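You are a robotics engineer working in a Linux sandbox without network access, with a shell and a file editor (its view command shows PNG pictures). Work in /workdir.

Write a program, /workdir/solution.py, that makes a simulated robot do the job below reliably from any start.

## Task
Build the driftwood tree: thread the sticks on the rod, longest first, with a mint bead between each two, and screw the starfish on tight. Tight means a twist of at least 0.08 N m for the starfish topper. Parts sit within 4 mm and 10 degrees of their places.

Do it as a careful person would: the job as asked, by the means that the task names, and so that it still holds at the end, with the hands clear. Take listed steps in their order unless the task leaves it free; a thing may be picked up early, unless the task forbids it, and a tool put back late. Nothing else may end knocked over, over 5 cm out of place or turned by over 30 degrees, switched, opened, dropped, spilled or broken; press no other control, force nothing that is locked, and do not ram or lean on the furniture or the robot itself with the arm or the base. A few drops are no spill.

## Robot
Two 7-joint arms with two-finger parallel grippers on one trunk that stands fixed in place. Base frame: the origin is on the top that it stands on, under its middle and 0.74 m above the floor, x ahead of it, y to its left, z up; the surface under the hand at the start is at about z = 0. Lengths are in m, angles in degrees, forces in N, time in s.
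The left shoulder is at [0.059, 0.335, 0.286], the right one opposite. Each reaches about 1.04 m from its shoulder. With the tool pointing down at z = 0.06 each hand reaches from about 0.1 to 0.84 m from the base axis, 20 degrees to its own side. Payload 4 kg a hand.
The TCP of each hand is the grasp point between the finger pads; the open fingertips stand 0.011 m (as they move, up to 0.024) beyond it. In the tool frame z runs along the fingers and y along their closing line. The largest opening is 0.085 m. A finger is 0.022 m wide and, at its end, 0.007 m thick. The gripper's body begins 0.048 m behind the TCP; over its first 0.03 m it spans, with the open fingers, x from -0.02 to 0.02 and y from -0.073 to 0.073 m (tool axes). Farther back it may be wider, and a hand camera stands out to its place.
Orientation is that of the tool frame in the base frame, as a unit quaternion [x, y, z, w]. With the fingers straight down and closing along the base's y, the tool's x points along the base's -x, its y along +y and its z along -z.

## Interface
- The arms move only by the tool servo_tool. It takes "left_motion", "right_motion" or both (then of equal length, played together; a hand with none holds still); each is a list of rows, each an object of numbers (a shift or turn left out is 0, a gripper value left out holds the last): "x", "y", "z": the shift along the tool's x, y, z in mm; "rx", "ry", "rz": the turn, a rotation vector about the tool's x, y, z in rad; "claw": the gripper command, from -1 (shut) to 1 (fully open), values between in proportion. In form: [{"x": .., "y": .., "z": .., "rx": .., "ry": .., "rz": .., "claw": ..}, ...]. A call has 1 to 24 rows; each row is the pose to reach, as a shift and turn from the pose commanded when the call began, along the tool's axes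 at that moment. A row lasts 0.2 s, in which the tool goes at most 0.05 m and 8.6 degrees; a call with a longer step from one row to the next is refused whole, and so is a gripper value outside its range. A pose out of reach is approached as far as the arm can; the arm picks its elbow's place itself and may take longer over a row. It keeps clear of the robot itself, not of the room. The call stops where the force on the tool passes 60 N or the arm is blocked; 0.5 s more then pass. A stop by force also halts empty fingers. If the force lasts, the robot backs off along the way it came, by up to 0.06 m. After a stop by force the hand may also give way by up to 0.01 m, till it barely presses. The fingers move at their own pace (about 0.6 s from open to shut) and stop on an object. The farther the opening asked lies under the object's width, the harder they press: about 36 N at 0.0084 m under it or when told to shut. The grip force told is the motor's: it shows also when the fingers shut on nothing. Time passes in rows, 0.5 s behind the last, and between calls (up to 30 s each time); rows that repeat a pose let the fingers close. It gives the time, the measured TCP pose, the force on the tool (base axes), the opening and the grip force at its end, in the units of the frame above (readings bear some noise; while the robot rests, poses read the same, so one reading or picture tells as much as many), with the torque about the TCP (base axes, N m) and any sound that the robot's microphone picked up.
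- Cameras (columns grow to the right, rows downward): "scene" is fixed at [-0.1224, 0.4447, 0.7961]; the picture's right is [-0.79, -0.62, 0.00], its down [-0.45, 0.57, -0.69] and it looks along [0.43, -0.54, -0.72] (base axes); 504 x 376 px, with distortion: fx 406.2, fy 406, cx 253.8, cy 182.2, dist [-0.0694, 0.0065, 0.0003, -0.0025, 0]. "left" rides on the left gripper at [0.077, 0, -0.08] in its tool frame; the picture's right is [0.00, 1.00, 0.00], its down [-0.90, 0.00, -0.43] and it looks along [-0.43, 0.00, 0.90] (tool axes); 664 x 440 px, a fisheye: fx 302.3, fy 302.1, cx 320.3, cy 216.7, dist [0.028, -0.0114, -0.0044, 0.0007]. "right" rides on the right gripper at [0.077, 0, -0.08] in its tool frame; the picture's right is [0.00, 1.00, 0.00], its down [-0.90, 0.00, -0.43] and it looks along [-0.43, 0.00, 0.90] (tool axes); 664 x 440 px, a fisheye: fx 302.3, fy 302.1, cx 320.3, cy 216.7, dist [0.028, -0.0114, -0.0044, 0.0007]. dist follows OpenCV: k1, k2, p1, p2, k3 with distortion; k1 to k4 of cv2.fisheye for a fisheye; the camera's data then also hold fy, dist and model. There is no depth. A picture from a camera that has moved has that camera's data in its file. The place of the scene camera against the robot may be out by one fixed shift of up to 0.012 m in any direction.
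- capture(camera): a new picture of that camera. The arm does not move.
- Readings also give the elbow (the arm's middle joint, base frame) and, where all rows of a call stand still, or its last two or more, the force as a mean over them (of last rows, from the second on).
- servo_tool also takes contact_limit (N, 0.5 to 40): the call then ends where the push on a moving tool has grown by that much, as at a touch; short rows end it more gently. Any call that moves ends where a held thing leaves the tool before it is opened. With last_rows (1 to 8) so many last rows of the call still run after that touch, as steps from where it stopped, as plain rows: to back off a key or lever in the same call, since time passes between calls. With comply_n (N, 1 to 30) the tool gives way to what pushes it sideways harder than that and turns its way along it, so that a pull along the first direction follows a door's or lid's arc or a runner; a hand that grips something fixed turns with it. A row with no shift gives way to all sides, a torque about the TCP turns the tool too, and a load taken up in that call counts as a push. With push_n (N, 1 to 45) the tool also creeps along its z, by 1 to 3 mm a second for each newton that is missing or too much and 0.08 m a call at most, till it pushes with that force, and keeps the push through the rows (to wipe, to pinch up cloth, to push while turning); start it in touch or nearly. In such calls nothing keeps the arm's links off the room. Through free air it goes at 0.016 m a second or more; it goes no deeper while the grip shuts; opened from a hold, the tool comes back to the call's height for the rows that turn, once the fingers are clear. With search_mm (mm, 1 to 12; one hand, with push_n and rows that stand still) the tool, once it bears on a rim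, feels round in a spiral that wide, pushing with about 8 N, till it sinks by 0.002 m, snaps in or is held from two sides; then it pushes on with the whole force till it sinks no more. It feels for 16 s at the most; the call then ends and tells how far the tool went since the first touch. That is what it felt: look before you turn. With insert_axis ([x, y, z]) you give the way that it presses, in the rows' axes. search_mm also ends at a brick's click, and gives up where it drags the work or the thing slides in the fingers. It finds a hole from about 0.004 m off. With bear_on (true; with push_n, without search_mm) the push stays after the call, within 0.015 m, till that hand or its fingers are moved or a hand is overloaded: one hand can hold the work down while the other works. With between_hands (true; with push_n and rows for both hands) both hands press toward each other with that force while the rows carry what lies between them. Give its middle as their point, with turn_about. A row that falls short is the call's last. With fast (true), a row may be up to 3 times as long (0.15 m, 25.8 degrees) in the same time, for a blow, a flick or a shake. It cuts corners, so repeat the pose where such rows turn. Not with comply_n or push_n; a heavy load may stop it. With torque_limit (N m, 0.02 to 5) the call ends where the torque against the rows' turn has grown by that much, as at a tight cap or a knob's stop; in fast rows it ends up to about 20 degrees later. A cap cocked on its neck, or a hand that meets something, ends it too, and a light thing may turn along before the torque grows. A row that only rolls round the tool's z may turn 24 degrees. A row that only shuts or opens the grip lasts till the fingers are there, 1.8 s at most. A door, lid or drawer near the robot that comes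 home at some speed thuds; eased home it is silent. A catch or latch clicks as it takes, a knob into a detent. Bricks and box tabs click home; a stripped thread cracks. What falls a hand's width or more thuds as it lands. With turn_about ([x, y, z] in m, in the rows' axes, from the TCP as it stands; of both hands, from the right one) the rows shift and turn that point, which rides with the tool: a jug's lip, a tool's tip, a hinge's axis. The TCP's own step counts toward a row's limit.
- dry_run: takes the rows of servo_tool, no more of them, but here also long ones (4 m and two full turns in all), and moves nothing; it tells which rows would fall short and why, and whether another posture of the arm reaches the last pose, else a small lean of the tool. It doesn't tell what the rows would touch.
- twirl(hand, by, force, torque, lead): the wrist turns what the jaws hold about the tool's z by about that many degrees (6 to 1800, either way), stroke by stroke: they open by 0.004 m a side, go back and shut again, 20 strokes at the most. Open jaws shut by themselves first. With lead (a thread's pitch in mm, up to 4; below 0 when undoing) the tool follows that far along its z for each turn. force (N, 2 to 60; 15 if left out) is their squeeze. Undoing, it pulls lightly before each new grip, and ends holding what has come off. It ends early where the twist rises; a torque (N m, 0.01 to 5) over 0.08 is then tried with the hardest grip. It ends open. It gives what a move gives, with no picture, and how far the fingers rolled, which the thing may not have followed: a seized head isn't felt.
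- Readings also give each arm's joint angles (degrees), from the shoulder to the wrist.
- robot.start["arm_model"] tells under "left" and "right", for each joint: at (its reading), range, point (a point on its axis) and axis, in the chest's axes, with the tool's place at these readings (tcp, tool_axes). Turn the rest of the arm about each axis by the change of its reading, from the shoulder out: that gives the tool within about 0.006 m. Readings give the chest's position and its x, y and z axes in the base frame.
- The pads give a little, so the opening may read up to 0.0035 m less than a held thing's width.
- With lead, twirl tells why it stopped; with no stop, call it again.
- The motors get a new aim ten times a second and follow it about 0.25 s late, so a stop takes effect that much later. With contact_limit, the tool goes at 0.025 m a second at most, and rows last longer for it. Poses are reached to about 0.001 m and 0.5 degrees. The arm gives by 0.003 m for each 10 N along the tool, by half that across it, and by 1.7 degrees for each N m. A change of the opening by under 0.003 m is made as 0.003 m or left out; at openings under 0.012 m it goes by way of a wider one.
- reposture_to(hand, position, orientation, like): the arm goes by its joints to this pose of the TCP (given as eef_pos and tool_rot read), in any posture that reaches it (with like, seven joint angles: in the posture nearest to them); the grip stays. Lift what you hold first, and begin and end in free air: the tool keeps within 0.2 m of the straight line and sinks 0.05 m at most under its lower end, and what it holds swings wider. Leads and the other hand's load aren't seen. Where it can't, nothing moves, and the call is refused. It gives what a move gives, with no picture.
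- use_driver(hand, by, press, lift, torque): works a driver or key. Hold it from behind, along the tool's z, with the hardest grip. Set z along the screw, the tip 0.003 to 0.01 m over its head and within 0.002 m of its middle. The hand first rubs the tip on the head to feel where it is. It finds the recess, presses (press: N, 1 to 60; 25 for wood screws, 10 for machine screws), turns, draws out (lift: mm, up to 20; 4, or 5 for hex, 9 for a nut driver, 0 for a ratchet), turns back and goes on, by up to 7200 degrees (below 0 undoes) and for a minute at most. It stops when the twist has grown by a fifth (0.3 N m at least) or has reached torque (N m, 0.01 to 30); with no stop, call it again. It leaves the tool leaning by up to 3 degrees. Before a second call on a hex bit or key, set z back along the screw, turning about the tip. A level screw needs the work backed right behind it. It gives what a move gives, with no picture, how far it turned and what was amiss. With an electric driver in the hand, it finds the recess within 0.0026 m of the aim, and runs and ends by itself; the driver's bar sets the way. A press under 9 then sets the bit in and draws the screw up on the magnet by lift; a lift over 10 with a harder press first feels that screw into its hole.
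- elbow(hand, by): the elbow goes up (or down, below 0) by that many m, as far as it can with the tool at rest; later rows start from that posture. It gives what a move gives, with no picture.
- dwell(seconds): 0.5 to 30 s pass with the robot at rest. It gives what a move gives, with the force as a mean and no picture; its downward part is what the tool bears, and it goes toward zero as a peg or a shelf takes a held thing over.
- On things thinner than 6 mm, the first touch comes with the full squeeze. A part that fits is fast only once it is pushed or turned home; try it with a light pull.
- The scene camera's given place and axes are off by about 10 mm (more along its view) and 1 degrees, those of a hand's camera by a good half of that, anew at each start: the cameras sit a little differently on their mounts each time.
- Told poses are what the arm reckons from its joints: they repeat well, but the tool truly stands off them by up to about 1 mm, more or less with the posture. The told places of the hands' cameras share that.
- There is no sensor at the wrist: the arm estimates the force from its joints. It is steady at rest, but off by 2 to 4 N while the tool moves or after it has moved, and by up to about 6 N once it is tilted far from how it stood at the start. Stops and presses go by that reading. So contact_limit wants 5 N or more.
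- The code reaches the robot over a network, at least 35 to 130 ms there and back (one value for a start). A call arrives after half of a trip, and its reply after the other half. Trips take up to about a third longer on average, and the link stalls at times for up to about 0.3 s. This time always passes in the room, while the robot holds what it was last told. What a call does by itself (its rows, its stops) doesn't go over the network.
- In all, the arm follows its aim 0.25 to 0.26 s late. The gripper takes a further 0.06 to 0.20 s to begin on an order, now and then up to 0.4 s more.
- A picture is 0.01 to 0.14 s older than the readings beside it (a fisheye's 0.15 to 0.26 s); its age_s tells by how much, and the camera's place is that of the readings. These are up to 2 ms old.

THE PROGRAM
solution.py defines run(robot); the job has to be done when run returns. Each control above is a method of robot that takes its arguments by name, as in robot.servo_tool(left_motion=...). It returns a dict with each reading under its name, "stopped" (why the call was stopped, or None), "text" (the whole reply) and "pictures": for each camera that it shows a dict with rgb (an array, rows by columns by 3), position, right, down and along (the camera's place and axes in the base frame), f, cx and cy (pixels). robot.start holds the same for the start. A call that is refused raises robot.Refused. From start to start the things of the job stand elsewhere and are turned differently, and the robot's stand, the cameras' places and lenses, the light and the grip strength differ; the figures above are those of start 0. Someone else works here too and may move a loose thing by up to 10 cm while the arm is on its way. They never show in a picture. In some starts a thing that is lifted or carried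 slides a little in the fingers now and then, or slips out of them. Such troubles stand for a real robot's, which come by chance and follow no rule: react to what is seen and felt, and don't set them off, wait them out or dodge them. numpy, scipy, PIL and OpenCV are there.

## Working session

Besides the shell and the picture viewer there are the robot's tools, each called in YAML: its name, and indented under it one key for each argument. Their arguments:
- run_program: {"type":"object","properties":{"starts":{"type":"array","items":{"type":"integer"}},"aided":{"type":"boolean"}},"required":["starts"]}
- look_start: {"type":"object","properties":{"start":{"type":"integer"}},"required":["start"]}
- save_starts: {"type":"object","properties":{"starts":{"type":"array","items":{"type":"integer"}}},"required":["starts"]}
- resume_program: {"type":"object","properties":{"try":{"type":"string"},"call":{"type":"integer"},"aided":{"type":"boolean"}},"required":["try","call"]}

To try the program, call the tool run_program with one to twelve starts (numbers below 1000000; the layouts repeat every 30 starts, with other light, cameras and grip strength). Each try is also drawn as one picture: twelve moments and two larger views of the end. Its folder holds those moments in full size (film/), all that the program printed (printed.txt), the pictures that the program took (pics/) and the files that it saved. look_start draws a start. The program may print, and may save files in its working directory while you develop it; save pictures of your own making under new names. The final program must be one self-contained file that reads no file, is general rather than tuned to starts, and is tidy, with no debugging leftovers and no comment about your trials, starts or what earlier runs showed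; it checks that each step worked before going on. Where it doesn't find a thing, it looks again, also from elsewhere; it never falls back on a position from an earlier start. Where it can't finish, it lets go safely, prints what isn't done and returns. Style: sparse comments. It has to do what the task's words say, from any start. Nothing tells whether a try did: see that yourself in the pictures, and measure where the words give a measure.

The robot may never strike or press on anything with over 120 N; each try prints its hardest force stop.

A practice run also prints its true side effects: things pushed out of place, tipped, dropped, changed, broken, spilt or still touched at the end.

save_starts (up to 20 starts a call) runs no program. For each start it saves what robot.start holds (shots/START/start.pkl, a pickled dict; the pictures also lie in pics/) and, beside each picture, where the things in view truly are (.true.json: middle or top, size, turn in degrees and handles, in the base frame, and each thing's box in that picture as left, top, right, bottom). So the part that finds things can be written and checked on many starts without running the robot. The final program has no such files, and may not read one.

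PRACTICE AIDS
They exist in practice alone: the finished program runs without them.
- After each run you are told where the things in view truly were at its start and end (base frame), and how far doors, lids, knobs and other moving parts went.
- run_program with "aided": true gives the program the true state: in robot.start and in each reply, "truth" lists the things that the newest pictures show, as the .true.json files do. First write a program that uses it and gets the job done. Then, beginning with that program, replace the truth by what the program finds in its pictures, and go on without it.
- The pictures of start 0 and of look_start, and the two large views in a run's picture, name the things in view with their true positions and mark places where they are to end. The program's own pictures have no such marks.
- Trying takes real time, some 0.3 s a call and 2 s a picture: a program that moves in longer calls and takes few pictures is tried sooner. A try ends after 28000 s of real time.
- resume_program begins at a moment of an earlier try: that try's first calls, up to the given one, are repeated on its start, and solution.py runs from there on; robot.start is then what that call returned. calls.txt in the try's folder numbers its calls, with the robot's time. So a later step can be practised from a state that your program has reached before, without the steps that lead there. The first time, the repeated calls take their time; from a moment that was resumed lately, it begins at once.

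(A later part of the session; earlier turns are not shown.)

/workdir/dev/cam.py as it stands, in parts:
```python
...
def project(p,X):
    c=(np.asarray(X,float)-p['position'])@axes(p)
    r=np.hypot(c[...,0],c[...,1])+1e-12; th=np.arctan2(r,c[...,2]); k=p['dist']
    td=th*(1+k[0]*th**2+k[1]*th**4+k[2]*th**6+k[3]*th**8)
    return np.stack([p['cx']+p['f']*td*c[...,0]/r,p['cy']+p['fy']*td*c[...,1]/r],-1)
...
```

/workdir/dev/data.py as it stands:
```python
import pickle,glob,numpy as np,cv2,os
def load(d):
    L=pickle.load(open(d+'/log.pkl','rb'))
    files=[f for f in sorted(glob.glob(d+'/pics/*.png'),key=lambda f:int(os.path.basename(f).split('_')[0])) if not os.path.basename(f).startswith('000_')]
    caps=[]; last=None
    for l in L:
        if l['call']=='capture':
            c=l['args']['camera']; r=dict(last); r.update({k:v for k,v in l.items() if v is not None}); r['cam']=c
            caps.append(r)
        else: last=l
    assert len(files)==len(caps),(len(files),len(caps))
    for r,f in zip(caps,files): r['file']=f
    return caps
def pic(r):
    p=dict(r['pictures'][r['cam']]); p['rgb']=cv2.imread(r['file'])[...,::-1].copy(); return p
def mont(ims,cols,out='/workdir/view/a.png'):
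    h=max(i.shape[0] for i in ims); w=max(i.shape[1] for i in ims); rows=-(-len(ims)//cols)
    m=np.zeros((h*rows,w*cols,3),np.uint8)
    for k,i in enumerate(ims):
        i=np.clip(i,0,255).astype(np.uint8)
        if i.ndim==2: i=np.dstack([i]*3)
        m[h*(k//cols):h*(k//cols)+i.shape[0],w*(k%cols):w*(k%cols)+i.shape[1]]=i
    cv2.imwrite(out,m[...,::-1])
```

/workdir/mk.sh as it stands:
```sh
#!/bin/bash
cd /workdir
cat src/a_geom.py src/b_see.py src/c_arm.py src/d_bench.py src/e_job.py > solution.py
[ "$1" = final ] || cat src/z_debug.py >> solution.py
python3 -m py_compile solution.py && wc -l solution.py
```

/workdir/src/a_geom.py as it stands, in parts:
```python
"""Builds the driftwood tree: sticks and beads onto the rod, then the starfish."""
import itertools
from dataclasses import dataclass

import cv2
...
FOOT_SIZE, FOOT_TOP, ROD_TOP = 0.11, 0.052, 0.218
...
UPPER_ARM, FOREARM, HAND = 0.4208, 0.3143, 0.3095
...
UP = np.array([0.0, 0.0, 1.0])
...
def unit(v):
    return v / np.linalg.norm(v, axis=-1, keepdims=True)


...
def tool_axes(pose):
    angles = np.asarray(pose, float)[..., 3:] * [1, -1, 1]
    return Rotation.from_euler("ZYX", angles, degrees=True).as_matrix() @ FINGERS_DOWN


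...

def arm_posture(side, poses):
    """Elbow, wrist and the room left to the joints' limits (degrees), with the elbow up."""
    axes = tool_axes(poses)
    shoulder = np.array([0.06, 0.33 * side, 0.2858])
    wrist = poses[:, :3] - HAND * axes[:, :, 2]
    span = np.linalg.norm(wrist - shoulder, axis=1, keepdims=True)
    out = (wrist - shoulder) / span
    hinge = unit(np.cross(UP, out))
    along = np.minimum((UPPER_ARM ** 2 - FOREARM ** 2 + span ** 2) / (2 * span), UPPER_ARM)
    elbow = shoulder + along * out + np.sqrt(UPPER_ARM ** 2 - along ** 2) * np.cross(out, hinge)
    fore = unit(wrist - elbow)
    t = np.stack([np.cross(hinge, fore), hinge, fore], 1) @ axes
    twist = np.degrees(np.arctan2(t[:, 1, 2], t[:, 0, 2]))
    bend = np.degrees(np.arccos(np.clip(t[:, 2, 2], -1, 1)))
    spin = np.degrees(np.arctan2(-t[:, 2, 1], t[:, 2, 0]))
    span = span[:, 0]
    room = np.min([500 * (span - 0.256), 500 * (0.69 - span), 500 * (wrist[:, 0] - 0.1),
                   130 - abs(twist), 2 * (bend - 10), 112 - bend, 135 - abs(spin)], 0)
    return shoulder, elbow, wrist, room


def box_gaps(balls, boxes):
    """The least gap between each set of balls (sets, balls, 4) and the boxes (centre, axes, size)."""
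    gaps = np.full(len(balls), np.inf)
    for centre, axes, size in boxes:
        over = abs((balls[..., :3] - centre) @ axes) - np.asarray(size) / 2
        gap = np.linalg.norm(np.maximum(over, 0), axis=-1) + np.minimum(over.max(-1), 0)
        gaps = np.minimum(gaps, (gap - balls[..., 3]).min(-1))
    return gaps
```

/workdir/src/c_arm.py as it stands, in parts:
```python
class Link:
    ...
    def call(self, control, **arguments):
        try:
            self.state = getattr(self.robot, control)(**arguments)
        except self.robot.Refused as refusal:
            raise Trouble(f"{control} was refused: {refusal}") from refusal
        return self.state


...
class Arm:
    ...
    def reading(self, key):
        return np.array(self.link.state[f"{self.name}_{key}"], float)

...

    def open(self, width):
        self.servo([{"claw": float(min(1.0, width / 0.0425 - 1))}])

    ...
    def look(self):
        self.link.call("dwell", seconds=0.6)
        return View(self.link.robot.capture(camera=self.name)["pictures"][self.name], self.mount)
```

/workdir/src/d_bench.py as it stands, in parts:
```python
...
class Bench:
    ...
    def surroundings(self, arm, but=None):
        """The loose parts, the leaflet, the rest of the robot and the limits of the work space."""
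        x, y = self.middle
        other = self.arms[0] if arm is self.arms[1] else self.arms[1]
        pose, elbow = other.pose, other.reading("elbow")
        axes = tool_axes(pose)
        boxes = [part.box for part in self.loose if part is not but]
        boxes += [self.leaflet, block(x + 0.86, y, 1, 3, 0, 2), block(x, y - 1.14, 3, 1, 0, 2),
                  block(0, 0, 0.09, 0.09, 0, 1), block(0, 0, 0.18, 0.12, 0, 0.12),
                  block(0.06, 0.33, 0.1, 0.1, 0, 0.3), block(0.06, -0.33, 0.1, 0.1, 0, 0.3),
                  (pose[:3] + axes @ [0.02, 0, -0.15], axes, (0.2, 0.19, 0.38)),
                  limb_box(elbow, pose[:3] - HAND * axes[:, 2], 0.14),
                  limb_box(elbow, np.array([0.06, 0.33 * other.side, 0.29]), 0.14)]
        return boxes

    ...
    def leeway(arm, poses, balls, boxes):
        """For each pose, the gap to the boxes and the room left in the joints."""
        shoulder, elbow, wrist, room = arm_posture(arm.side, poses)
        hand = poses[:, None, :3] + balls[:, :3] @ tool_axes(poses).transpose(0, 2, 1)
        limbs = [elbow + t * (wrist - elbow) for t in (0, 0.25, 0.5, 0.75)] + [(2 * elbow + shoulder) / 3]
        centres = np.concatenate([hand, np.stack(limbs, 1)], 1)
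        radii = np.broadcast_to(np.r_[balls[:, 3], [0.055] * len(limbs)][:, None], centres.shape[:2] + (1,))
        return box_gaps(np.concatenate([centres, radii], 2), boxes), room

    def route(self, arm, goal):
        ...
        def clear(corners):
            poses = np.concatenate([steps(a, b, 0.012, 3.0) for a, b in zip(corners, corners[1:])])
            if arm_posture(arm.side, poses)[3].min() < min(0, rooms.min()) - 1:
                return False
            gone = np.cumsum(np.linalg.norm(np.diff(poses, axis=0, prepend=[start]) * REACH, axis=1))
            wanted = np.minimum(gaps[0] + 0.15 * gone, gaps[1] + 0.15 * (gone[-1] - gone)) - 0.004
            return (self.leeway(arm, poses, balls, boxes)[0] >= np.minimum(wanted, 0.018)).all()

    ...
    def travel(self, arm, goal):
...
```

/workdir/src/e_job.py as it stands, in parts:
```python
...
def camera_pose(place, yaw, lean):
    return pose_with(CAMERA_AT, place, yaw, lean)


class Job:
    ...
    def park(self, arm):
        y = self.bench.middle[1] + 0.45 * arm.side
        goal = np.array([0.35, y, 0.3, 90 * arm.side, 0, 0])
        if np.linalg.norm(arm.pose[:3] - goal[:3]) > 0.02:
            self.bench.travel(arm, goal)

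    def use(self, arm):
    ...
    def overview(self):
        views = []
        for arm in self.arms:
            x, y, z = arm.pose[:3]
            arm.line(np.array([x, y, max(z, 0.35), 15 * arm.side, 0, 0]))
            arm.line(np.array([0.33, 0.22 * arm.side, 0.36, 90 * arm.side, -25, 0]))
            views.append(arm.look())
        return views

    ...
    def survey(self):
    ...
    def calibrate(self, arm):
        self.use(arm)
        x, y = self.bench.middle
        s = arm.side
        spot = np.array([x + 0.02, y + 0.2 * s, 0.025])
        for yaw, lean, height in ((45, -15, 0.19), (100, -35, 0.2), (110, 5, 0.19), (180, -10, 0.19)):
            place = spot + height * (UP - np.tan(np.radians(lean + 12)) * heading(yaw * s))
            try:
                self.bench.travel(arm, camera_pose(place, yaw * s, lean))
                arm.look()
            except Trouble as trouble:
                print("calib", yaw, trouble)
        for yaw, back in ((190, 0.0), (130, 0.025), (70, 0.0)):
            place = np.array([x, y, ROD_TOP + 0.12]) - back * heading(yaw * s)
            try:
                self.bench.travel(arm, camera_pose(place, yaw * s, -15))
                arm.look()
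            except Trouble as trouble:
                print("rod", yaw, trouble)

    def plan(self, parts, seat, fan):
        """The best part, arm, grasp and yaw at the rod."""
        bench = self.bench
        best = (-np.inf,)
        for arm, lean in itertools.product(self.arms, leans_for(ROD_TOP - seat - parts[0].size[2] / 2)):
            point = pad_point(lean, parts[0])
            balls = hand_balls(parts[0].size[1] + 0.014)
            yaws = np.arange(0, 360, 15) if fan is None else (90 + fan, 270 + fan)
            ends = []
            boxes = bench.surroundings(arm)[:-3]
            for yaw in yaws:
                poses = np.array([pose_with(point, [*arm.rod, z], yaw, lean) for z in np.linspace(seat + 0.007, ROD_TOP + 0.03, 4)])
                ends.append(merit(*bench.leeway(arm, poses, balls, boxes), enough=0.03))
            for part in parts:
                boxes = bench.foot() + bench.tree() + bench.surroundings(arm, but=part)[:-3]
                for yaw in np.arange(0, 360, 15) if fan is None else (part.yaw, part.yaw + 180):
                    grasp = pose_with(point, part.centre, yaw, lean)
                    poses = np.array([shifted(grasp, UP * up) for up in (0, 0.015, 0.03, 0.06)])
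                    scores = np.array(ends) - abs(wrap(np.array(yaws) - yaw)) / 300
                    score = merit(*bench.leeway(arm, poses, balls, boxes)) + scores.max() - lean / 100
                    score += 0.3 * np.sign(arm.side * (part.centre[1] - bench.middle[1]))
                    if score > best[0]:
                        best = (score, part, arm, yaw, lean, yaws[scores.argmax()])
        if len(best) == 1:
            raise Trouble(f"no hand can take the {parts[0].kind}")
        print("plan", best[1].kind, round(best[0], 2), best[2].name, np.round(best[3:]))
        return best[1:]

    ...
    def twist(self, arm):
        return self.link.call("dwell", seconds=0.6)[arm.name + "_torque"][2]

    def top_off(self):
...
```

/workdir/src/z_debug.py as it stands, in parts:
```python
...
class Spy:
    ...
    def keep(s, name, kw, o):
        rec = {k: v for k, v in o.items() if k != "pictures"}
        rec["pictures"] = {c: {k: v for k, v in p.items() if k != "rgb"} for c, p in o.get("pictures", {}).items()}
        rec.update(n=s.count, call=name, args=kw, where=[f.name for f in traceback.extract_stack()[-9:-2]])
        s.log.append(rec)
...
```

View /workdir/view/a.png

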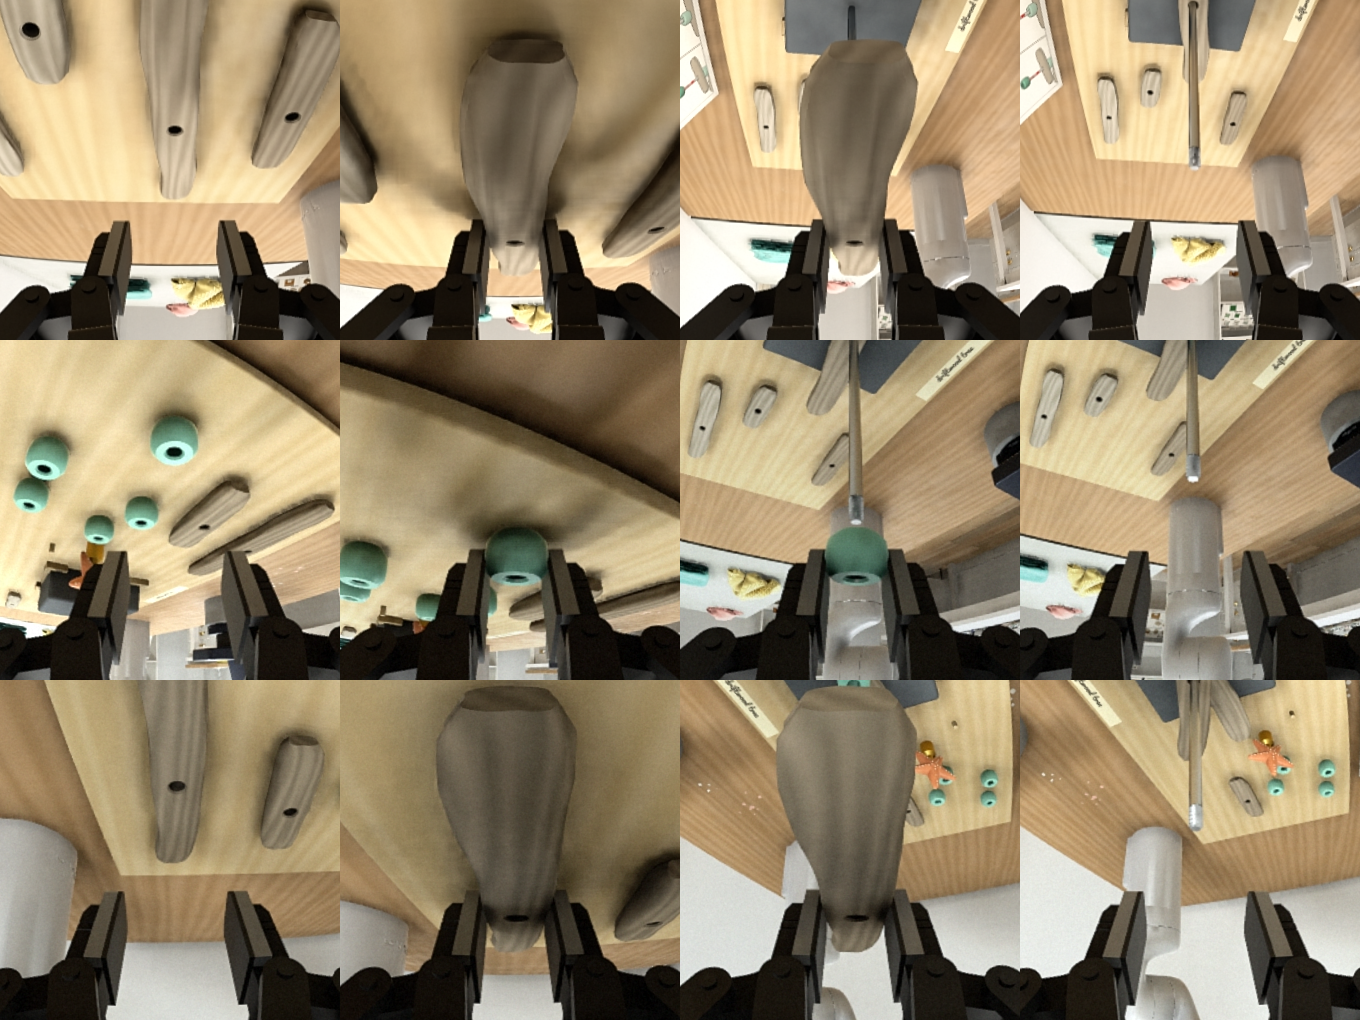

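```bash
cd /workdir; python3 - <<'EOF'
import re
def sub(f,a,b):
    s=open(f).read(); assert a in s,(f,a); open(f,'w').write(s.replace(a,b))
s=open('src/a_geom.py').read()
old=s[s.index("def arm_posture"):s.index("def box_gaps")]
new='''def shoulder_of(side):
    return np.array([0.06, 0.33 * side, 0.2858])


def arm_posture(side, poses):
    """Elbow, wrist and joint angles for each pose, with the elbow up."""
    axes = tool_axes(poses)
    shoulder = shoulder_of(side)
    wrist = poses[:, :3] - HAND * axes[:, :, 2]
    span = np.linalg.norm(wrist - shoulder, axis=1, keepdims=True)
    out = (wrist - shoulder) / span
    hinge = unit(np.cross(UP, out))
    along = np.minimum((UPPER_ARM ** 2 - FOREARM ** 2 + span ** 2) / (2 * span * UPPER_ARM), 1)
    upper = along * out + np.sqrt(1 - along ** 2) * np.cross(out, hinge)
    elbow = shoulder + UPPER_ARM * upper
    fore = unit(wrist - elbow)
    t = np.stack([np.cross(hinge, fore), hinge, fore], 1) @ axes
    joints = [-side * np.arctan2(out[:, 1], out[:, 0]),
              np.arctan2((upper * np.cross(hinge, UP)).sum(1), upper[:, 2]),
              np.zeros(len(poses)),
              np.arccos(np.clip((upper * fore).sum(1), -1, 1)),
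              side * np.arctan2(t[:, 1, 2], t[:, 0, 2]),
              np.arccos(np.clip(t[:, 2, 2], -1, 1)),
              side * np.arctan2(-t[:, 2, 1], t[:, 2, 0])]
    return elbow, wrist, np.degrees(joints).T


def joint_room(joints):
    """How far postures are from the ends of a comfortable range, in degrees."""
    j = abs(joints.T)
    return np.min([88 - j[0], 3 * (141 - j[3]), j[3] - 35, 130 - j[4], 2 * (j[5] - 10), 112 - j[5], 135 - j[6]], 0)


'''
sub('src/a_geom.py',old,new)
sub('src/a_geom.py','import itertools\n','import itertools\nimport time\n')
sub('src/d_bench.py','shoulder, elbow, wrist, room = arm_posture(arm.side, poses)','elbow, wrist, joints = arm_posture(arm.side, poses)')
sub('src/d_bench.py','(2 * elbow + shoulder) / 3','(2 * elbow + shoulder_of(arm.side)) / 3')
sub('src/d_bench.py','boxes), room\n','boxes), joint_room(joints)\n')
sub('src/d_bench.py','arm_posture(arm.side, poses)[3].min()','joint_room(arm_posture(arm.side, poses)[2]).min()')
sub('src/d_bench.py','np.array([0.06, 0.33 * other.side, 0.29])','shoulder_of(other.side)')
sub('src/c_arm.py','''        self.link.call("dwell", seconds=0.6)
''','''        time.sleep(0.5)
''')
sub('src/c_arm.py','''    def open(self''','''    def raise_elbow(self):
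        """Undoes the elbow's drift; only for free air."""
        pose = self.pose
        joints = arm_posture(self.side, pose[None])[2][0]
        if abs(self.reading("joint angles") - joints).max() > 20:
            self.link.call("reposture_to", hand=self.name, position=pose[:3].tolist(),
                           orientation=self.reading("tool_rot").tolist(), like=joints.tolist())

    def open(self''')
sub('src/e_job.py','''goal = np.array([0.35, y, 0.3, 90 * arm.side, 0, 0])
        if np.linalg.norm(arm.pose[:3] - goal[:3]) > 0.02:
            self.bench.travel(arm, goal)
''','''goal = np.array([0.38, y, 0.26, 90 * arm.side, 0, 0])
        if np.linalg.norm(arm.pose[:3] - goal[:3]) > 0.02:
            self.bench.travel(arm, goal)
            arm.raise_elbow()
''')
sub('src/e_job.py','''            views.append(arm.look())''','''            arm.raise_elbow()
            views.append(arm.look())''')
s=open('src/e_job.py').read()
old=s[s.index("        spot = np.array([x + 0.02"):s.index("    def plan")]
new='''        for yaw, lean, offset in ((70, -15, (0.0, -0.025)), (110, -25, (0.025, 0.0)), (140, -8, (-0.025, 0.0)), (190, -15, (0.0, 0.025))):
            place = np.array([x + offset[0], y + offset[1] * s, ROD_TOP + 0.135])
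            self.bench.travel(arm, camera_pose(place, yaw * s, lean))
            arm.look()

'''
sub('src/e_job.py',old,new)
sub('src/z_debug.py','rec.update(n=s.count,','rec.update(wall=time.time(), n=s.count,')
EOF
./mk.sh; cat >> solution.py <<'EOF'
def _short(self):
    self.survey()
    for arm in self.arms[::-1]:
        self.calibrate(arm)
Job.run = _short
EOF
```

```text
687 solution.py
```

run_program:
  starts: [32,48,57,42,41,44,49,53,59,39]
  aided: true

```text
start 32: the program ran to its end; ended at 47 s after 26 calls; force stops 0; side effects: none; picture: runs/016_start32/film.png
truly, at the start (base frame, m): driftwood stick middle [0.243, 0.295, 0.019], turned -88.0 degrees; mint barrel bead middle [0.308, -0.105, 0.02], turned -90.0 degrees; driftwood stick middle [0.187, -0.135, 0.019], turned -92.0 degrees; mint barrel bead middle [0.3, -0.172, 0.02], turned -142.0 degrees; driftwood stick middle [0.368, 0.261, 0.019], turned 72.0 degrees; mint barrel bead middle [0.308, -0.215, 0.02], turned -90.0 degrees; driftwood stick middle [0.183, 0.28, 0.019], turned -87.0 degrees; mint barrel bead middle [0.353, -0.123, 0.02], turned 102.0 degrees; driftwood stick middle [0.249, -0.164, 0.019], turned -86.0 degrees; mint barrel bead middle [0.369, -0.204, 0.02], turned 31.0 degrees; driftwood stick middle [0.301, 0.23, 0.019], turned -93.0 degrees; starfish topper middle [0.408, 0.054, 0.032], turned 87.0 degrees; driftwood tree leaflet middle [0.528, 0.08, 0.133], turned -90.0 degrees; slate tree foot middle [0.268, 0.08, 0.115], turned -90.0 degrees; driftwood project board middle [0.268, 0.08, 0.011], turned -90.0 degrees
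truly, at the end (base frame, m): driftwood stick middle [0.243, 0.295, 0.019], turned -88.0 degrees; mint barrel bead middle [0.308, -0.105, 0.02], turned -90.0 degrees; driftwood stick middle [0.187, -0.135, 0.019], turned -92.0 degrees; mint barrel bead middle [0.3, -0.172, 0.02], turned -142.0 degrees; driftwood stick middle [0.368, 0.261, 0.019], turned 72.0 degrees; mint barrel bead middle [0.308, -0.215, 0.02], turned -90.0 degrees; driftwood stick middle [0.183, 0.28, 0.019], turned -87.0 degrees; mint barrel bead middle [0.353, -0.123, 0.02], turned 102.0 degrees; driftwood stick middle [0.249, -0.164, 0.019], turned -86.0 degrees; mint barrel bead middle [0.369, -0.204, 0.02], turned 31.0 degrees; driftwood stick middle [0.301, 0.23, 0.019], turned -93.0 degrees; starfish topper middle [0.408, 0.054, 0.032], turned 87.0 degrees; slate tree foot middle [0.268, 0.08, 0.115], turned -90.0 degrees; driftwood project board middle [0.268, 0.08, 0.011], turned -90.0 degrees; driftwood tree leaflet middle [0.528, 0.08, 0.133], turned -90.0 degrees

start 48: the program ran to its end; ended at 51 s after 27 calls; force stops 0; side effects: none; picture: runs/016_start48/film.png
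truly, at the start (base frame, m): driftwood stick middle [0.243, 0.245, 0.019], turned -88.0 degrees; mint barrel bead middle [0.308, -0.155, 0.02], turned -90.0 degrees; driftwood stick middle [0.187, -0.185, 0.019], turned -92.0 degrees; mint barrel bead middle [0.308, -0.21, 0.02], turned -90.0 degrees; driftwood stick middle [0.349, 0.227, 0.019], turned -90.0 degrees; mint barrel bead middle [0.308, -0.265, 0.02], turned -90.0 degrees; driftwood stick middle [0.183, 0.23, 0.019], turned -87.0 degrees; mint barrel bead middle [0.363, -0.18, 0.02], turned -90.0 degrees; driftwood stick middle [0.257, -0.196, 0.019], turned -106.0 degrees; mint barrel bead middle [0.363, -0.24, 0.02], turned -90.0 degrees; driftwood stick middle [0.301, 0.18, 0.019], turned -93.0 degrees; starfish topper middle [0.427, 0.076, 0.027], turned -100.0 degrees; driftwood tree leaflet middle [0.528, 0.03, 0.133], turned -90.0 degrees; slate tree foot middle [0.268, 0.03, 0.115], turned -90.0 degrees; driftwood project board middle [0.268, 0.03, 0.011], turned -90.0 degrees
truly, at the end (base frame, m): driftwood stick middle [0.243, 0.245, 0.019], turned -88.0 degrees; mint barrel bead middle [0.308, -0.155, 0.02], turned -90.0 degrees; driftwood stick middle [0.187, -0.185, 0.019], turned -92.0 degrees; mint barrel bead middle [0.308, -0.21, 0.02], turned -90.0 degrees; driftwood stick middle [0.349, 0.227, 0.019], turned -90.0 degrees; mint barrel bead middle [0.308, -0.265, 0.02], turned -90.0 degrees; driftwood stick middle [0.183, 0.23, 0.019], turned -87.0 degrees; mint barrel bead middle [0.363, -0.18, 0.02], turned -90.0 degrees; driftwood stick middle [0.257, -0.196, 0.019], turned -106.0 degrees; mint barrel bead middle [0.363, -0.24, 0.02], turned -90.0 degrees; driftwood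 stick middle [0.301, 0.18, 0.019], turned -93.0 degrees; starfish topper middle [0.427, 0.076, 0.027], turned -100.0 degrees; slate tree foot middle [0.268, 0.03, 0.115], turned -90.0 degrees; driftwood project board middle [0.268, 0.03, 0.011], turned -90.0 degrees; driftwood tree leaflet middle [0.528, 0.03, 0.133], turned -90.0 degrees

start 57: the program ran to its end; ended at 55 s after 25 calls; force stops 0; side effects: none; picture: runs/016_start57/film.png
truly, at the start (base frame, m): driftwood stick middle [0.343, 0.345, 0.019], turned -88.0 degrees; mint barrel bead middle [0.399, -0.053, 0.02], turned -69.0 degrees; driftwood stick middle [0.287, -0.085, 0.019], turned -92.0 degrees; mint barrel bead middle [0.408, -0.11, 0.02], turned -90.0 degrees; driftwood stick middle [0.459, 0.335, 0.019], turned -93.0 degrees; mint barrel bead middle [0.408, -0.165, 0.02], turned -90.0 degrees; driftwood stick middle [0.283, 0.33, 0.019], turned -87.0 degrees; mint barrel bead middle [0.463, -0.08, 0.02], turned -90.0 degrees; driftwood stick middle [0.348, -0.105, 0.019], turned -86.0 degrees; mint barrel bead middle [0.463, -0.14, 0.02], turned -90.0 degrees; driftwood stick middle [0.401, 0.28, 0.019], turned -93.0 degrees; starfish topper middle [0.377, 0.013, 0.044], turned 79.0 degrees; slate tree foot middle [0.368, 0.13, 0.115], turned -90.0 degrees; driftwood tree leaflet middle [0.625, 0.15, 0.133], turned -88.0 degrees; driftwood project board middle [0.368, 0.13, 0.011], turned -90.0 degrees
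truly, at the end (base frame, m): driftwood stick middle [0.343, 0.345, 0.019], turned -88.0 degrees; mint barrel bead middle [0.399, -0.053, 0.02], turned -69.0 degrees; driftwood stick middle [0.287, -0.085, 0.019], turned -92.0 degrees; mint barrel bead middle [0.408, -0.11, 0.02], turned -90.0 degrees; driftwood stick middle [0.459, 0.335, 0.019], turned -93.0 degrees; mint barrel bead middle [0.408, -0.165, 0.02], turned -90.0 degrees; driftwood stick middle [0.283, 0.33, 0.019], turned -87.0 degrees; mint barrel bead middle [0.463, -0.08, 0.02], turned -90.0 degrees; driftwood stick middle [0.348, -0.105, 0.019], turned -86.0 degrees; mint barrel bead middle [0.463, -0.14, 0.02], turned -90.0 degrees; driftwood stick middle [0.401, 0.28, 0.019], turned -93.0 degrees; starfish topper middle [0.377, 0.013, 0.044], turned 79.0 degrees; slate tree foot middle [0.368, 0.13, 0.115], turned -90.0 degrees; driftwood project board middle [0.368, 0.13, 0.011], turned -90.0 degrees; driftwood tree leaflet middle [0.625, 0.15, 0.133], turned -88.0 degrees

start 42: the program ran to its end; ended at 44 s after 25 calls; force stops 0; side effects: none; picture: runs/016_start42/film.png
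truly, at the start (base frame, m): driftwood stick middle [0.343, 0.145, 0.019], turned -88.0 degrees; mint barrel bead middle [0.408, -0.255, 0.02], turned -90.0 degrees; driftwood stick middle [0.287, -0.285, 0.019], turned -92.0 degrees; mint barrel bead middle [0.42, -0.317, 0.02], turned 28.0 degrees; driftwood stick middle [0.459, 0.135, 0.019], turned -93.0 degrees; mint barrel bead middle [0.408, -0.365, 0.02], turned -90.0 degrees; driftwood stick middle [0.283, 0.13, 0.019], turned -87.0 degrees; mint barrel bead middle [0.463, -0.28, 0.02], turned -90.0 degrees; driftwood stick middle [0.348, -0.305, 0.019], turned -86.0 degrees; mint barrel bead middle [0.472, -0.334, 0.02], turned -36.0 degrees; driftwood stick middle [0.401, 0.08, 0.019], turned -93.0 degrees; starfish topper middle [0.46, -0.183, 0.044], turned -3.0 degrees; driftwood tree leaflet middle [0.623, -0.033, 0.133], turned -92.0 degrees; slate tree foot middle [0.368, -0.07, 0.115], turned -90.0 degrees; driftwood project board middle [0.368, -0.07, 0.011], turned -90.0 degrees
truly, at the end (base frame, m): driftwood stick middle [0.343, 0.145, 0.019], turned -88.0 degrees; mint barrel bead middle [0.408, -0.255, 0.02], turned -90.0 degrees; driftwood stick middle [0.287, -0.285, 0.019], turned -92.0 degrees; mint barrel bead middle [0.42, -0.317, 0.02], turned 28.0 degrees; driftwood stick middle [0.459, 0.135, 0.019], turned -93.0 degrees; mint barrel bead middle [0.408, -0.365, 0.02], turned -90.0 degrees; driftwood stick middle [0.283, 0.13, 0.019], turned -87.0 degrees; mint barrel bead middle [0.463, -0.28, 0.02], turned -90.0 degrees; driftwood stick middle [0.348, -0.305, 0.019], turned -86.0 degrees; mint barrel bead middle [0.472, -0.334, 0.02], turned -36.0 degrees; driftwood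 stick middle [0.401, 0.08, 0.019], turned -93.0 degrees; starfish topper middle [0.46, -0.183, 0.044], turned -3.0 degrees; slate tree foot middle [0.368, -0.07, 0.115], turned -90.0 degrees; driftwood project board middle [0.368, -0.07, 0.011], turned -90.0 degrees; driftwood tree leaflet middle [0.623, -0.033, 0.133], turned -92.0 degrees

start 41: the program ran to its end; ended at 44 s after 25 calls; force stops 0; side effects: none; picture: runs/016_start41/film.png
truly, at the start (base frame, m): driftwood stick middle [0.243, 0.145, 0.019], turned -88.0 degrees; mint barrel bead middle [0.322, -0.254, 0.02], turned 73.0 degrees; driftwood stick middle [0.18, -0.276, 0.019], turned -109.0 degrees; mint barrel bead middle [0.308, -0.31, 0.02], turned -90.0 degrees; driftwood stick middle [0.359, 0.135, 0.019], turned -93.0 degrees; mint barrel bead middle [0.308, -0.365, 0.02], turned -90.0 degrees; driftwood stick middle [0.183, 0.13, 0.019], turned -87.0 degrees; mint barrel bead middle [0.363, -0.28, 0.02], turned -90.0 degrees; driftwood stick middle [0.248, -0.305, 0.019], turned -86.0 degrees; mint barrel bead middle [0.356, -0.32, 0.02], turned 17.0 degrees; driftwood stick middle [0.301, 0.08, 0.019], turned -93.0 degrees; starfish topper middle [0.365, -0.087, 0.044], turned 97.0 degrees; driftwood tree leaflet middle [0.516, -0.097, 0.133], turned -90.0 degrees; slate tree foot middle [0.268, -0.07, 0.115], turned -90.0 degrees; driftwood project board middle [0.268, -0.07, 0.011], turned -90.0 degrees
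truly, at the end (base frame, m): driftwood stick middle [0.243, 0.145, 0.019], turned -88.0 degrees; mint barrel bead middle [0.322, -0.254, 0.02], turned 73.0 degrees; driftwood stick middle [0.18, -0.276, 0.019], turned -109.0 degrees; mint barrel bead middle [0.308, -0.31, 0.02], turned -90.0 degrees; driftwood stick middle [0.359, 0.135, 0.019], turned -93.0 degrees; mint barrel bead middle [0.308, -0.365, 0.02], turned -90.0 degrees; driftwood stick middle [0.183, 0.13, 0.019], turned -87.0 degrees; mint barrel bead middle [0.363, -0.28, 0.02], turned -90.0 degrees; driftwood stick middle [0.248, -0.305, 0.019], turned -86.0 degrees; mint barrel bead middle [0.356, -0.32, 0.02], turned 17.0 degrees; driftwood stick middle [0.301, 0.08, 0.019], turned -93.0 degrees; starfish topper middle [0.365, -0.087, 0.044], turned 97.0 degrees; slate tree foot middle [0.268, -0.07, 0.115], turned -90.0 degrees; driftwood project board middle [0.268, -0.07, 0.011], turned -90.0 degrees; driftwood tree leaflet middle [0.516, -0.097, 0.133], turned -90.0 degrees

start 44: the program ran to its end; ended at 47 s after 27 calls; force stops 0; side effects: none; picture: runs/016_start44/film.png
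truly, at the start (base frame, m): driftwood stick middle [0.343, 0.245, 0.019], turned -88.0 degrees; mint barrel bead middle [0.408, -0.155, 0.02], turned -90.0 degrees; driftwood stick middle [0.287, -0.185, 0.019], turned -92.0 degrees; mint barrel bead middle [0.408, -0.21, 0.02], turned -90.0 degrees; driftwood stick middle [0.459, 0.235, 0.019], turned -93.0 degrees; mint barrel bead middle [0.408, -0.265, 0.02], turned -90.0 degrees; driftwood stick middle [0.283, 0.23, 0.019], turned -87.0 degrees; mint barrel bead middle [0.463, -0.18, 0.02], turned -90.0 degrees; driftwood stick middle [0.348, -0.205, 0.019], turned -86.0 degrees; mint barrel bead middle [0.463, -0.24, 0.02], turned -90.0 degrees; driftwood stick middle [0.401, 0.18, 0.019], turned -93.0 degrees; starfish topper middle [0.496, -0.09, 0.044], turned 73.0 degrees; driftwood tree leaflet middle [0.63, 0.041, 0.133], turned -92.0 degrees; slate tree foot middle [0.368, 0.03, 0.115], turned -90.0 degrees; driftwood project board middle [0.368, 0.03, 0.011], turned -90.0 degrees
truly, at the end (base frame, m): driftwood stick middle [0.343, 0.245, 0.019], turned -88.0 degrees; mint barrel bead middle [0.408, -0.155, 0.02], turned -90.0 degrees; driftwood stick middle [0.287, -0.185, 0.019], turned -92.0 degrees; mint barrel bead middle [0.408, -0.21, 0.02], turned -90.0 degrees; driftwood stick middle [0.459, 0.235, 0.019], turned -93.0 degrees; mint barrel bead middle [0.408, -0.265, 0.02], turned -90.0 degrees; driftwood stick middle [0.283, 0.23, 0.019], turned -87.0 degrees; mint barrel bead middle [0.463, -0.18, 0.02], turned -90.0 degrees; driftwood stick middle [0.348, -0.205, 0.019], turned -86.0 degrees; mint barrel bead middle [0.463, -0.24, 0.02], turned -90.0 degrees; driftwood stick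 middle [0.401, 0.18, 0.019], turned -93.0 degrees; starfish topper middle [0.496, -0.09, 0.044], turned 73.0 degrees; slate tree foot middle [0.368, 0.03, 0.115], turned -90.0 degrees; driftwood project board middle [0.368, 0.03, 0.011], turned -90.0 degrees; driftwood tree leaflet middle [0.63, 0.041, 0.133], turned -92.0 degrees

start 49: the program ran to its end; ended at 54 s after 25 calls; force stops 0; side effects: none; picture: runs/016_start49/film.png
truly, at the start (base frame, m): driftwood stick middle [0.243, 0.145, 0.019], turned -88.0 degrees; mint barrel bead middle [0.293, -0.255, 0.02], turned 54.0 degrees; driftwood stick middle [0.187, -0.285, 0.019], turned -92.0 degrees; mint barrel bead middle [0.308, -0.31, 0.02], turned -90.0 degrees; driftwood stick middle [0.359, 0.135, 0.019], turned -93.0 degrees; mint barrel bead middle [0.308, -0.365, 0.02], turned -90.0 degrees; driftwood stick middle [0.183, 0.13, 0.019], turned -87.0 degrees; mint barrel bead middle [0.363, -0.28, 0.02], turned -90.0 degrees; driftwood stick middle [0.248, -0.305, 0.019], turned -86.0 degrees; mint barrel bead middle [0.352, -0.33, 0.02], turned 85.0 degrees; driftwood stick middle [0.301, 0.08, 0.019], turned -93.0 degrees; starfish topper middle [0.365, -0.227, 0.044], turned -161.0 degrees; driftwood tree leaflet middle [0.52, -0.059, 0.133], turned -91.0 degrees; slate tree foot middle [0.268, -0.07, 0.115], turned -90.0 degrees; driftwood project board middle [0.268, -0.07, 0.011], turned -90.0 degrees
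truly, at the end (base frame, m): driftwood stick middle [0.243, 0.145, 0.019], turned -88.0 degrees; mint barrel bead middle [0.293, -0.255, 0.02], turned 54.0 degrees; driftwood stick middle [0.187, -0.285, 0.019], turned -92.0 degrees; mint barrel bead middle [0.308, -0.31, 0.02], turned -90.0 degrees; driftwood stick middle [0.359, 0.135, 0.019], turned -93.0 degrees; mint barrel bead middle [0.308, -0.365, 0.02], turned -90.0 degrees; driftwood stick middle [0.183, 0.13, 0.019], turned -87.0 degrees; mint barrel bead middle [0.363, -0.28, 0.02], turned -90.0 degrees; driftwood stick middle [0.248, -0.305, 0.019], turned -86.0 degrees; mint barrel bead middle [0.352, -0.33, 0.02], turned 85.0 degrees; driftwood stick middle [0.301, 0.08, 0.019], turned -93.0 degrees; starfish topper middle [0.365, -0.227, 0.044], turned -161.0 degrees; slate tree foot middle [0.268, -0.07, 0.115], turned -90.0 degrees; driftwood project board middle [0.268, -0.07, 0.011], turned -90.0 degrees; driftwood tree leaflet middle [0.52, -0.059, 0.133], turned -91.0 degrees

start 53: the program ran to its end; ended at 45 s after 26 calls; force stops 0; side effects: none; picture: runs/016_start53/film.png
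truly, at the start (base frame, m): driftwood stick middle [0.243, 0.295, 0.019], turned -88.0 degrees; mint barrel bead middle [0.308, -0.105, 0.02], turned -90.0 degrees; driftwood stick middle [0.187, -0.135, 0.019], turned -92.0 degrees; mint barrel bead middle [0.308, -0.16, 0.02], turned -90.0 degrees; driftwood stick middle [0.359, 0.285, 0.019], turned -93.0 degrees; mint barrel bead middle [0.308, -0.215, 0.02], turned -90.0 degrees; driftwood stick middle [0.183, 0.28, 0.019], turned -87.0 degrees; mint barrel bead middle [0.363, -0.13, 0.02], turned -90.0 degrees; driftwood stick middle [0.248, -0.155, 0.019], turned -86.0 degrees; mint barrel bead middle [0.363, -0.19, 0.02], turned -90.0 degrees; driftwood stick middle [0.301, 0.23, 0.019], turned -93.0 degrees; starfish topper middle [0.391, 0.038, 0.044], turned -116.0 degrees; driftwood tree leaflet middle [0.531, 0.11, 0.133], turned -91.0 degrees; slate tree foot middle [0.268, 0.08, 0.115], turned -90.0 degrees; driftwood project board middle [0.268, 0.08, 0.011], turned -90.0 degrees
truly, at the end (base frame, m): driftwood stick middle [0.243, 0.295, 0.019], turned -88.0 degrees; mint barrel bead middle [0.308, -0.105, 0.02], turned -90.0 degrees; driftwood stick middle [0.187, -0.135, 0.019], turned -92.0 degrees; mint barrel bead middle [0.308, -0.16, 0.02], turned -90.0 degrees; driftwood stick middle [0.359, 0.285, 0.019], turned -93.0 degrees; mint barrel bead middle [0.308, -0.215, 0.02], turned -90.0 degrees; driftwood stick middle [0.183, 0.28, 0.019], turned -87.0 degrees; mint barrel bead middle [0.363, -0.13, 0.02], turned -90.0 degrees; driftwood stick middle [0.248, -0.155, 0.019], turned -86.0 degrees; mint barrel bead middle [0.363, -0.19, 0.02], turned -90.0 degrees; driftwood stick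 middle [0.301, 0.23, 0.019], turned -93.0 degrees; starfish topper middle [0.391, 0.038, 0.044], turned -116.0 degrees; slate tree foot middle [0.268, 0.08, 0.115], turned -90.0 degrees; driftwood project board middle [0.268, 0.08, 0.011], turned -90.0 degrees; driftwood tree leaflet middle [0.531, 0.11, 0.133], turned -91.0 degrees

start 59: the program ran to its end; ended at 45 s after 25 calls; force stops 0; side effects: none; picture: runs/016_start59/film.png
truly, at the start (base frame, m): driftwood stick middle [0.243, 0.295, 0.019], turned -88.0 degrees; mint barrel bead middle [0.291, -0.092, 0.02], turned 167.0 degrees; driftwood stick middle [0.187, -0.135, 0.019], turned -92.0 degrees; mint barrel bead middle [0.308, -0.16, 0.02], turned -90.0 degrees; driftwood stick middle [0.359, 0.285, 0.019], turned -93.0 degrees; mint barrel bead middle [0.308, -0.215, 0.02], turned -90.0 degrees; driftwood stick middle [0.183, 0.28, 0.019], turned -87.0 degrees; mint barrel bead middle [0.363, -0.13, 0.02], turned -90.0 degrees; driftwood stick middle [0.248, -0.155, 0.019], turned -86.0 degrees; mint barrel bead middle [0.363, -0.19, 0.02], turned -90.0 degrees; driftwood stick middle [0.301, 0.23, 0.019], turned -93.0 degrees; starfish topper middle [0.392, -0.049, 0.044], turned -104.0 degrees; driftwood tree leaflet middle [0.528, 0.08, 0.133], turned -90.0 degrees; slate tree foot middle [0.268, 0.08, 0.115], turned -90.0 degrees; driftwood project board middle [0.268, 0.08, 0.011], turned -90.0 degrees
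truly, at the end (base frame, m): driftwood stick middle [0.243, 0.295, 0.019], turned -88.0 degrees; mint barrel bead middle [0.291, -0.092, 0.02], turned 167.0 degrees; driftwood stick middle [0.187, -0.135, 0.019], turned -92.0 degrees; mint barrel bead middle [0.308, -0.16, 0.02], turned -90.0 degrees; driftwood stick middle [0.359, 0.285, 0.019], turned -93.0 degrees; mint barrel bead middle [0.308, -0.215, 0.02], turned -90.0 degrees; driftwood stick middle [0.183, 0.28, 0.019], turned -87.0 degrees; mint barrel bead middle [0.363, -0.13, 0.02], turned -90.0 degrees; driftwood stick middle [0.248, -0.155, 0.019], turned -86.0 degrees; mint barrel bead middle [0.363, -0.19, 0.02], turned -90.0 degrees; driftwood stick middle [0.301, 0.23, 0.019], turned -93.0 degrees; starfish topper middle [0.392, -0.049, 0.044], turned -104.0 degrees; slate tree foot middle [0.268, 0.08, 0.115], turned -90.0 degrees; driftwood project board middle [0.268, 0.08, 0.011], turned -90.0 degrees; driftwood tree leaflet middle [0.528, 0.08, 0.133], turned -90.0 degrees

start 39: the program ran to its end; ended at 46 s after 26 calls; force stops 0; side effects: none; picture: runs/016_start39/film.png
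truly, at the start (base frame, m): driftwood stick middle [0.243, 0.195, 0.019], turned -88.0 degrees; mint barrel bead middle [0.308, -0.205, 0.02], turned -90.0 degrees; driftwood stick middle [0.187, -0.235, 0.019], turned -92.0 degrees; mint barrel bead middle [0.316, -0.265, 0.02], turned -173.0 degrees; driftwood stick middle [0.359, 0.185, 0.019], turned -93.0 degrees; mint barrel bead middle [0.308, -0.315, 0.02], turned -90.0 degrees; driftwood stick middle [0.183, 0.18, 0.019], turned -87.0 degrees; mint barrel bead middle [0.367, -0.24, 0.02], turned 127.0 degrees; driftwood stick middle [0.248, -0.255, 0.019], turned -86.0 degrees; mint barrel bead middle [0.363, -0.29, 0.02], turned -90.0 degrees; driftwood stick middle [0.301, 0.13, 0.019], turned -93.0 degrees; starfish topper middle [0.351, -0.069, 0.044], turned -94.0 degrees; driftwood tree leaflet middle [0.513, -0.036, 0.133], turned -91.0 degrees; slate tree foot middle [0.268, -0.02, 0.115], turned -90.0 degrees; driftwood project board middle [0.268, -0.02, 0.011], turned -90.0 degrees
truly, at the end (base frame, m): driftwood stick middle [0.243, 0.195, 0.019], turned -88.0 degrees; mint barrel bead middle [0.308, -0.205, 0.02], turned -90.0 degrees; driftwood stick middle [0.187, -0.235, 0.019], turned -92.0 degrees; mint barrel bead middle [0.316, -0.265, 0.02], turned -173.0 degrees; driftwood stick middle [0.359, 0.185, 0.019], turned -93.0 degrees; mint barrel bead middle [0.308, -0.315, 0.02], turned -90.0 degrees; driftwood stick middle [0.183, 0.18, 0.019], turned -87.0 degrees; mint barrel bead middle [0.367, -0.24, 0.02], turned 127.0 degrees; driftwood stick middle [0.248, -0.255, 0.019], turned -86.0 degrees; mint barrel bead middle [0.363, -0.29, 0.02], turned -90.0 degrees; driftwood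 stick middle [0.301, 0.13, 0.019], turned -93.0 degrees; starfish topper middle [0.351, -0.069, 0.044], turned -94.0 degrees; slate tree foot middle [0.268, -0.02, 0.115], turned -90.0 degrees; driftwood project board middle [0.268, -0.02, 0.011], turned -90.0 degrees; driftwood tree leaflet middle [0.513, -0.036, 0.133], turned -91.0 degrees
```

```bash
cd /workdir; ls runs | tail -10; python3 - <<'EOF'
import pickle,glob,numpy as np
for d in sorted(glob.glob('runs/*'))[-10:]:
    L=pickle.load(open(d+'/log.pkl','rb')); print(d,round(L[0]['wall']%10000),round(L[-1]['wall']%10000),len(L))
t=0
for a,b in zip(L,L[1:]):
    print(b['call'][:5],round(b['wall']-a['wall'],1),round((b.get('time') or t)-t,1),end=' | '); t=b.get('time') or t
EOF
```

```text
016_start32
016_start39
016_start41
016_start42
016_start44
016_start48
016_start49
016_start53
016_start57
016_start59
runs/016_start32 8705 8746 27
runs/016_start39 8730 8766 27
runs/016_start41 8673 8719 26
runs/016_start42 8702 8741 26
runs/016_start44 8669 8716 28
runs/016_start48 8671 8723 28
runs/016_start49 8706 8751 26
runs/016_start53 8728 8763 27
runs/016_start57 8672 8726 26
runs/016_start59 8709 8750 26
servo 0.6 1.1 | servo 2.3 3.2 | repos 3.5 5.5 | captu 2.9 0.0 | servo 0.8 1.9 | servo 1.7 3.1 | captu 1.9 0.0 | servo 1.5 3.1 | servo 1.1 2.4 | captu 2.0 0.0 | servo 1.2 2.7 | captu 1.6 0.0 | servo 0.9 2.5 | captu 1.6 0.0 | servo 1.4 2.9 | captu 1.6 0.0 | servo 2.3 5.0 | servo 1.6 3.1 | captu 1.8 0.0 | servo 1.1 2.6 | captu 1.6 0.0 | servo 0.9 2.7 | captu 2.4 0.0 | servo 1.4 2.9 | captu 1.9 0.0 | 
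```

```bash
cd /workdir; cat > dev/t2.py <<'EOF'
import sys; sys.path.insert(0,'dev')
from data import *; import cam
np.set_printoptions(suppress=True,linewidth=220,precision=2)
ims=[];ims2=[]
for d in sorted(glob.glob('runs/016*')):
    C=load(d)
    for c in (C[0],C[1]):
        p=pic(c); b=np.array([t for t in c['truth'] if 'board' in t['name']][0]['centre'])
        xs=np.arange(-0.2,0.25,0.002); ys=np.arange(-0.1,0.40,0.002)*(1 if c['cam']=='left' else -1)
        G=np.stack([*np.meshgrid(xs+b[0],ys+b[1]),np.full((len(ys),len(xs)),0.025)],-1)
        uv=cam.project(p,G).astype(np.float32)
        ims.append(cv2.remap(p['rgb'],uv[...,0],uv[...,1],cv2.INTER_LINEAR))
    ims2+=[pic(C[3])['rgb'][:330,110:550]]
mont(ims,6); mont(ims2[:9],3,'view/b.png')
EOF
python3 dev/t2.py
```

```text
Traceback (most recent call last):
  File "/workdir/dev/t2.py", line 8, in <module>
    p=pic(c); b=np.array([t for t in c['truth'] if 'board' in t['name']][0]['centre'])
                         ~~~~~~~~~~~~~~~~~~~~~~~~~~~~~~~~~~~~~~~~~~~~~~~^^^
IndexError: list index out of range
```

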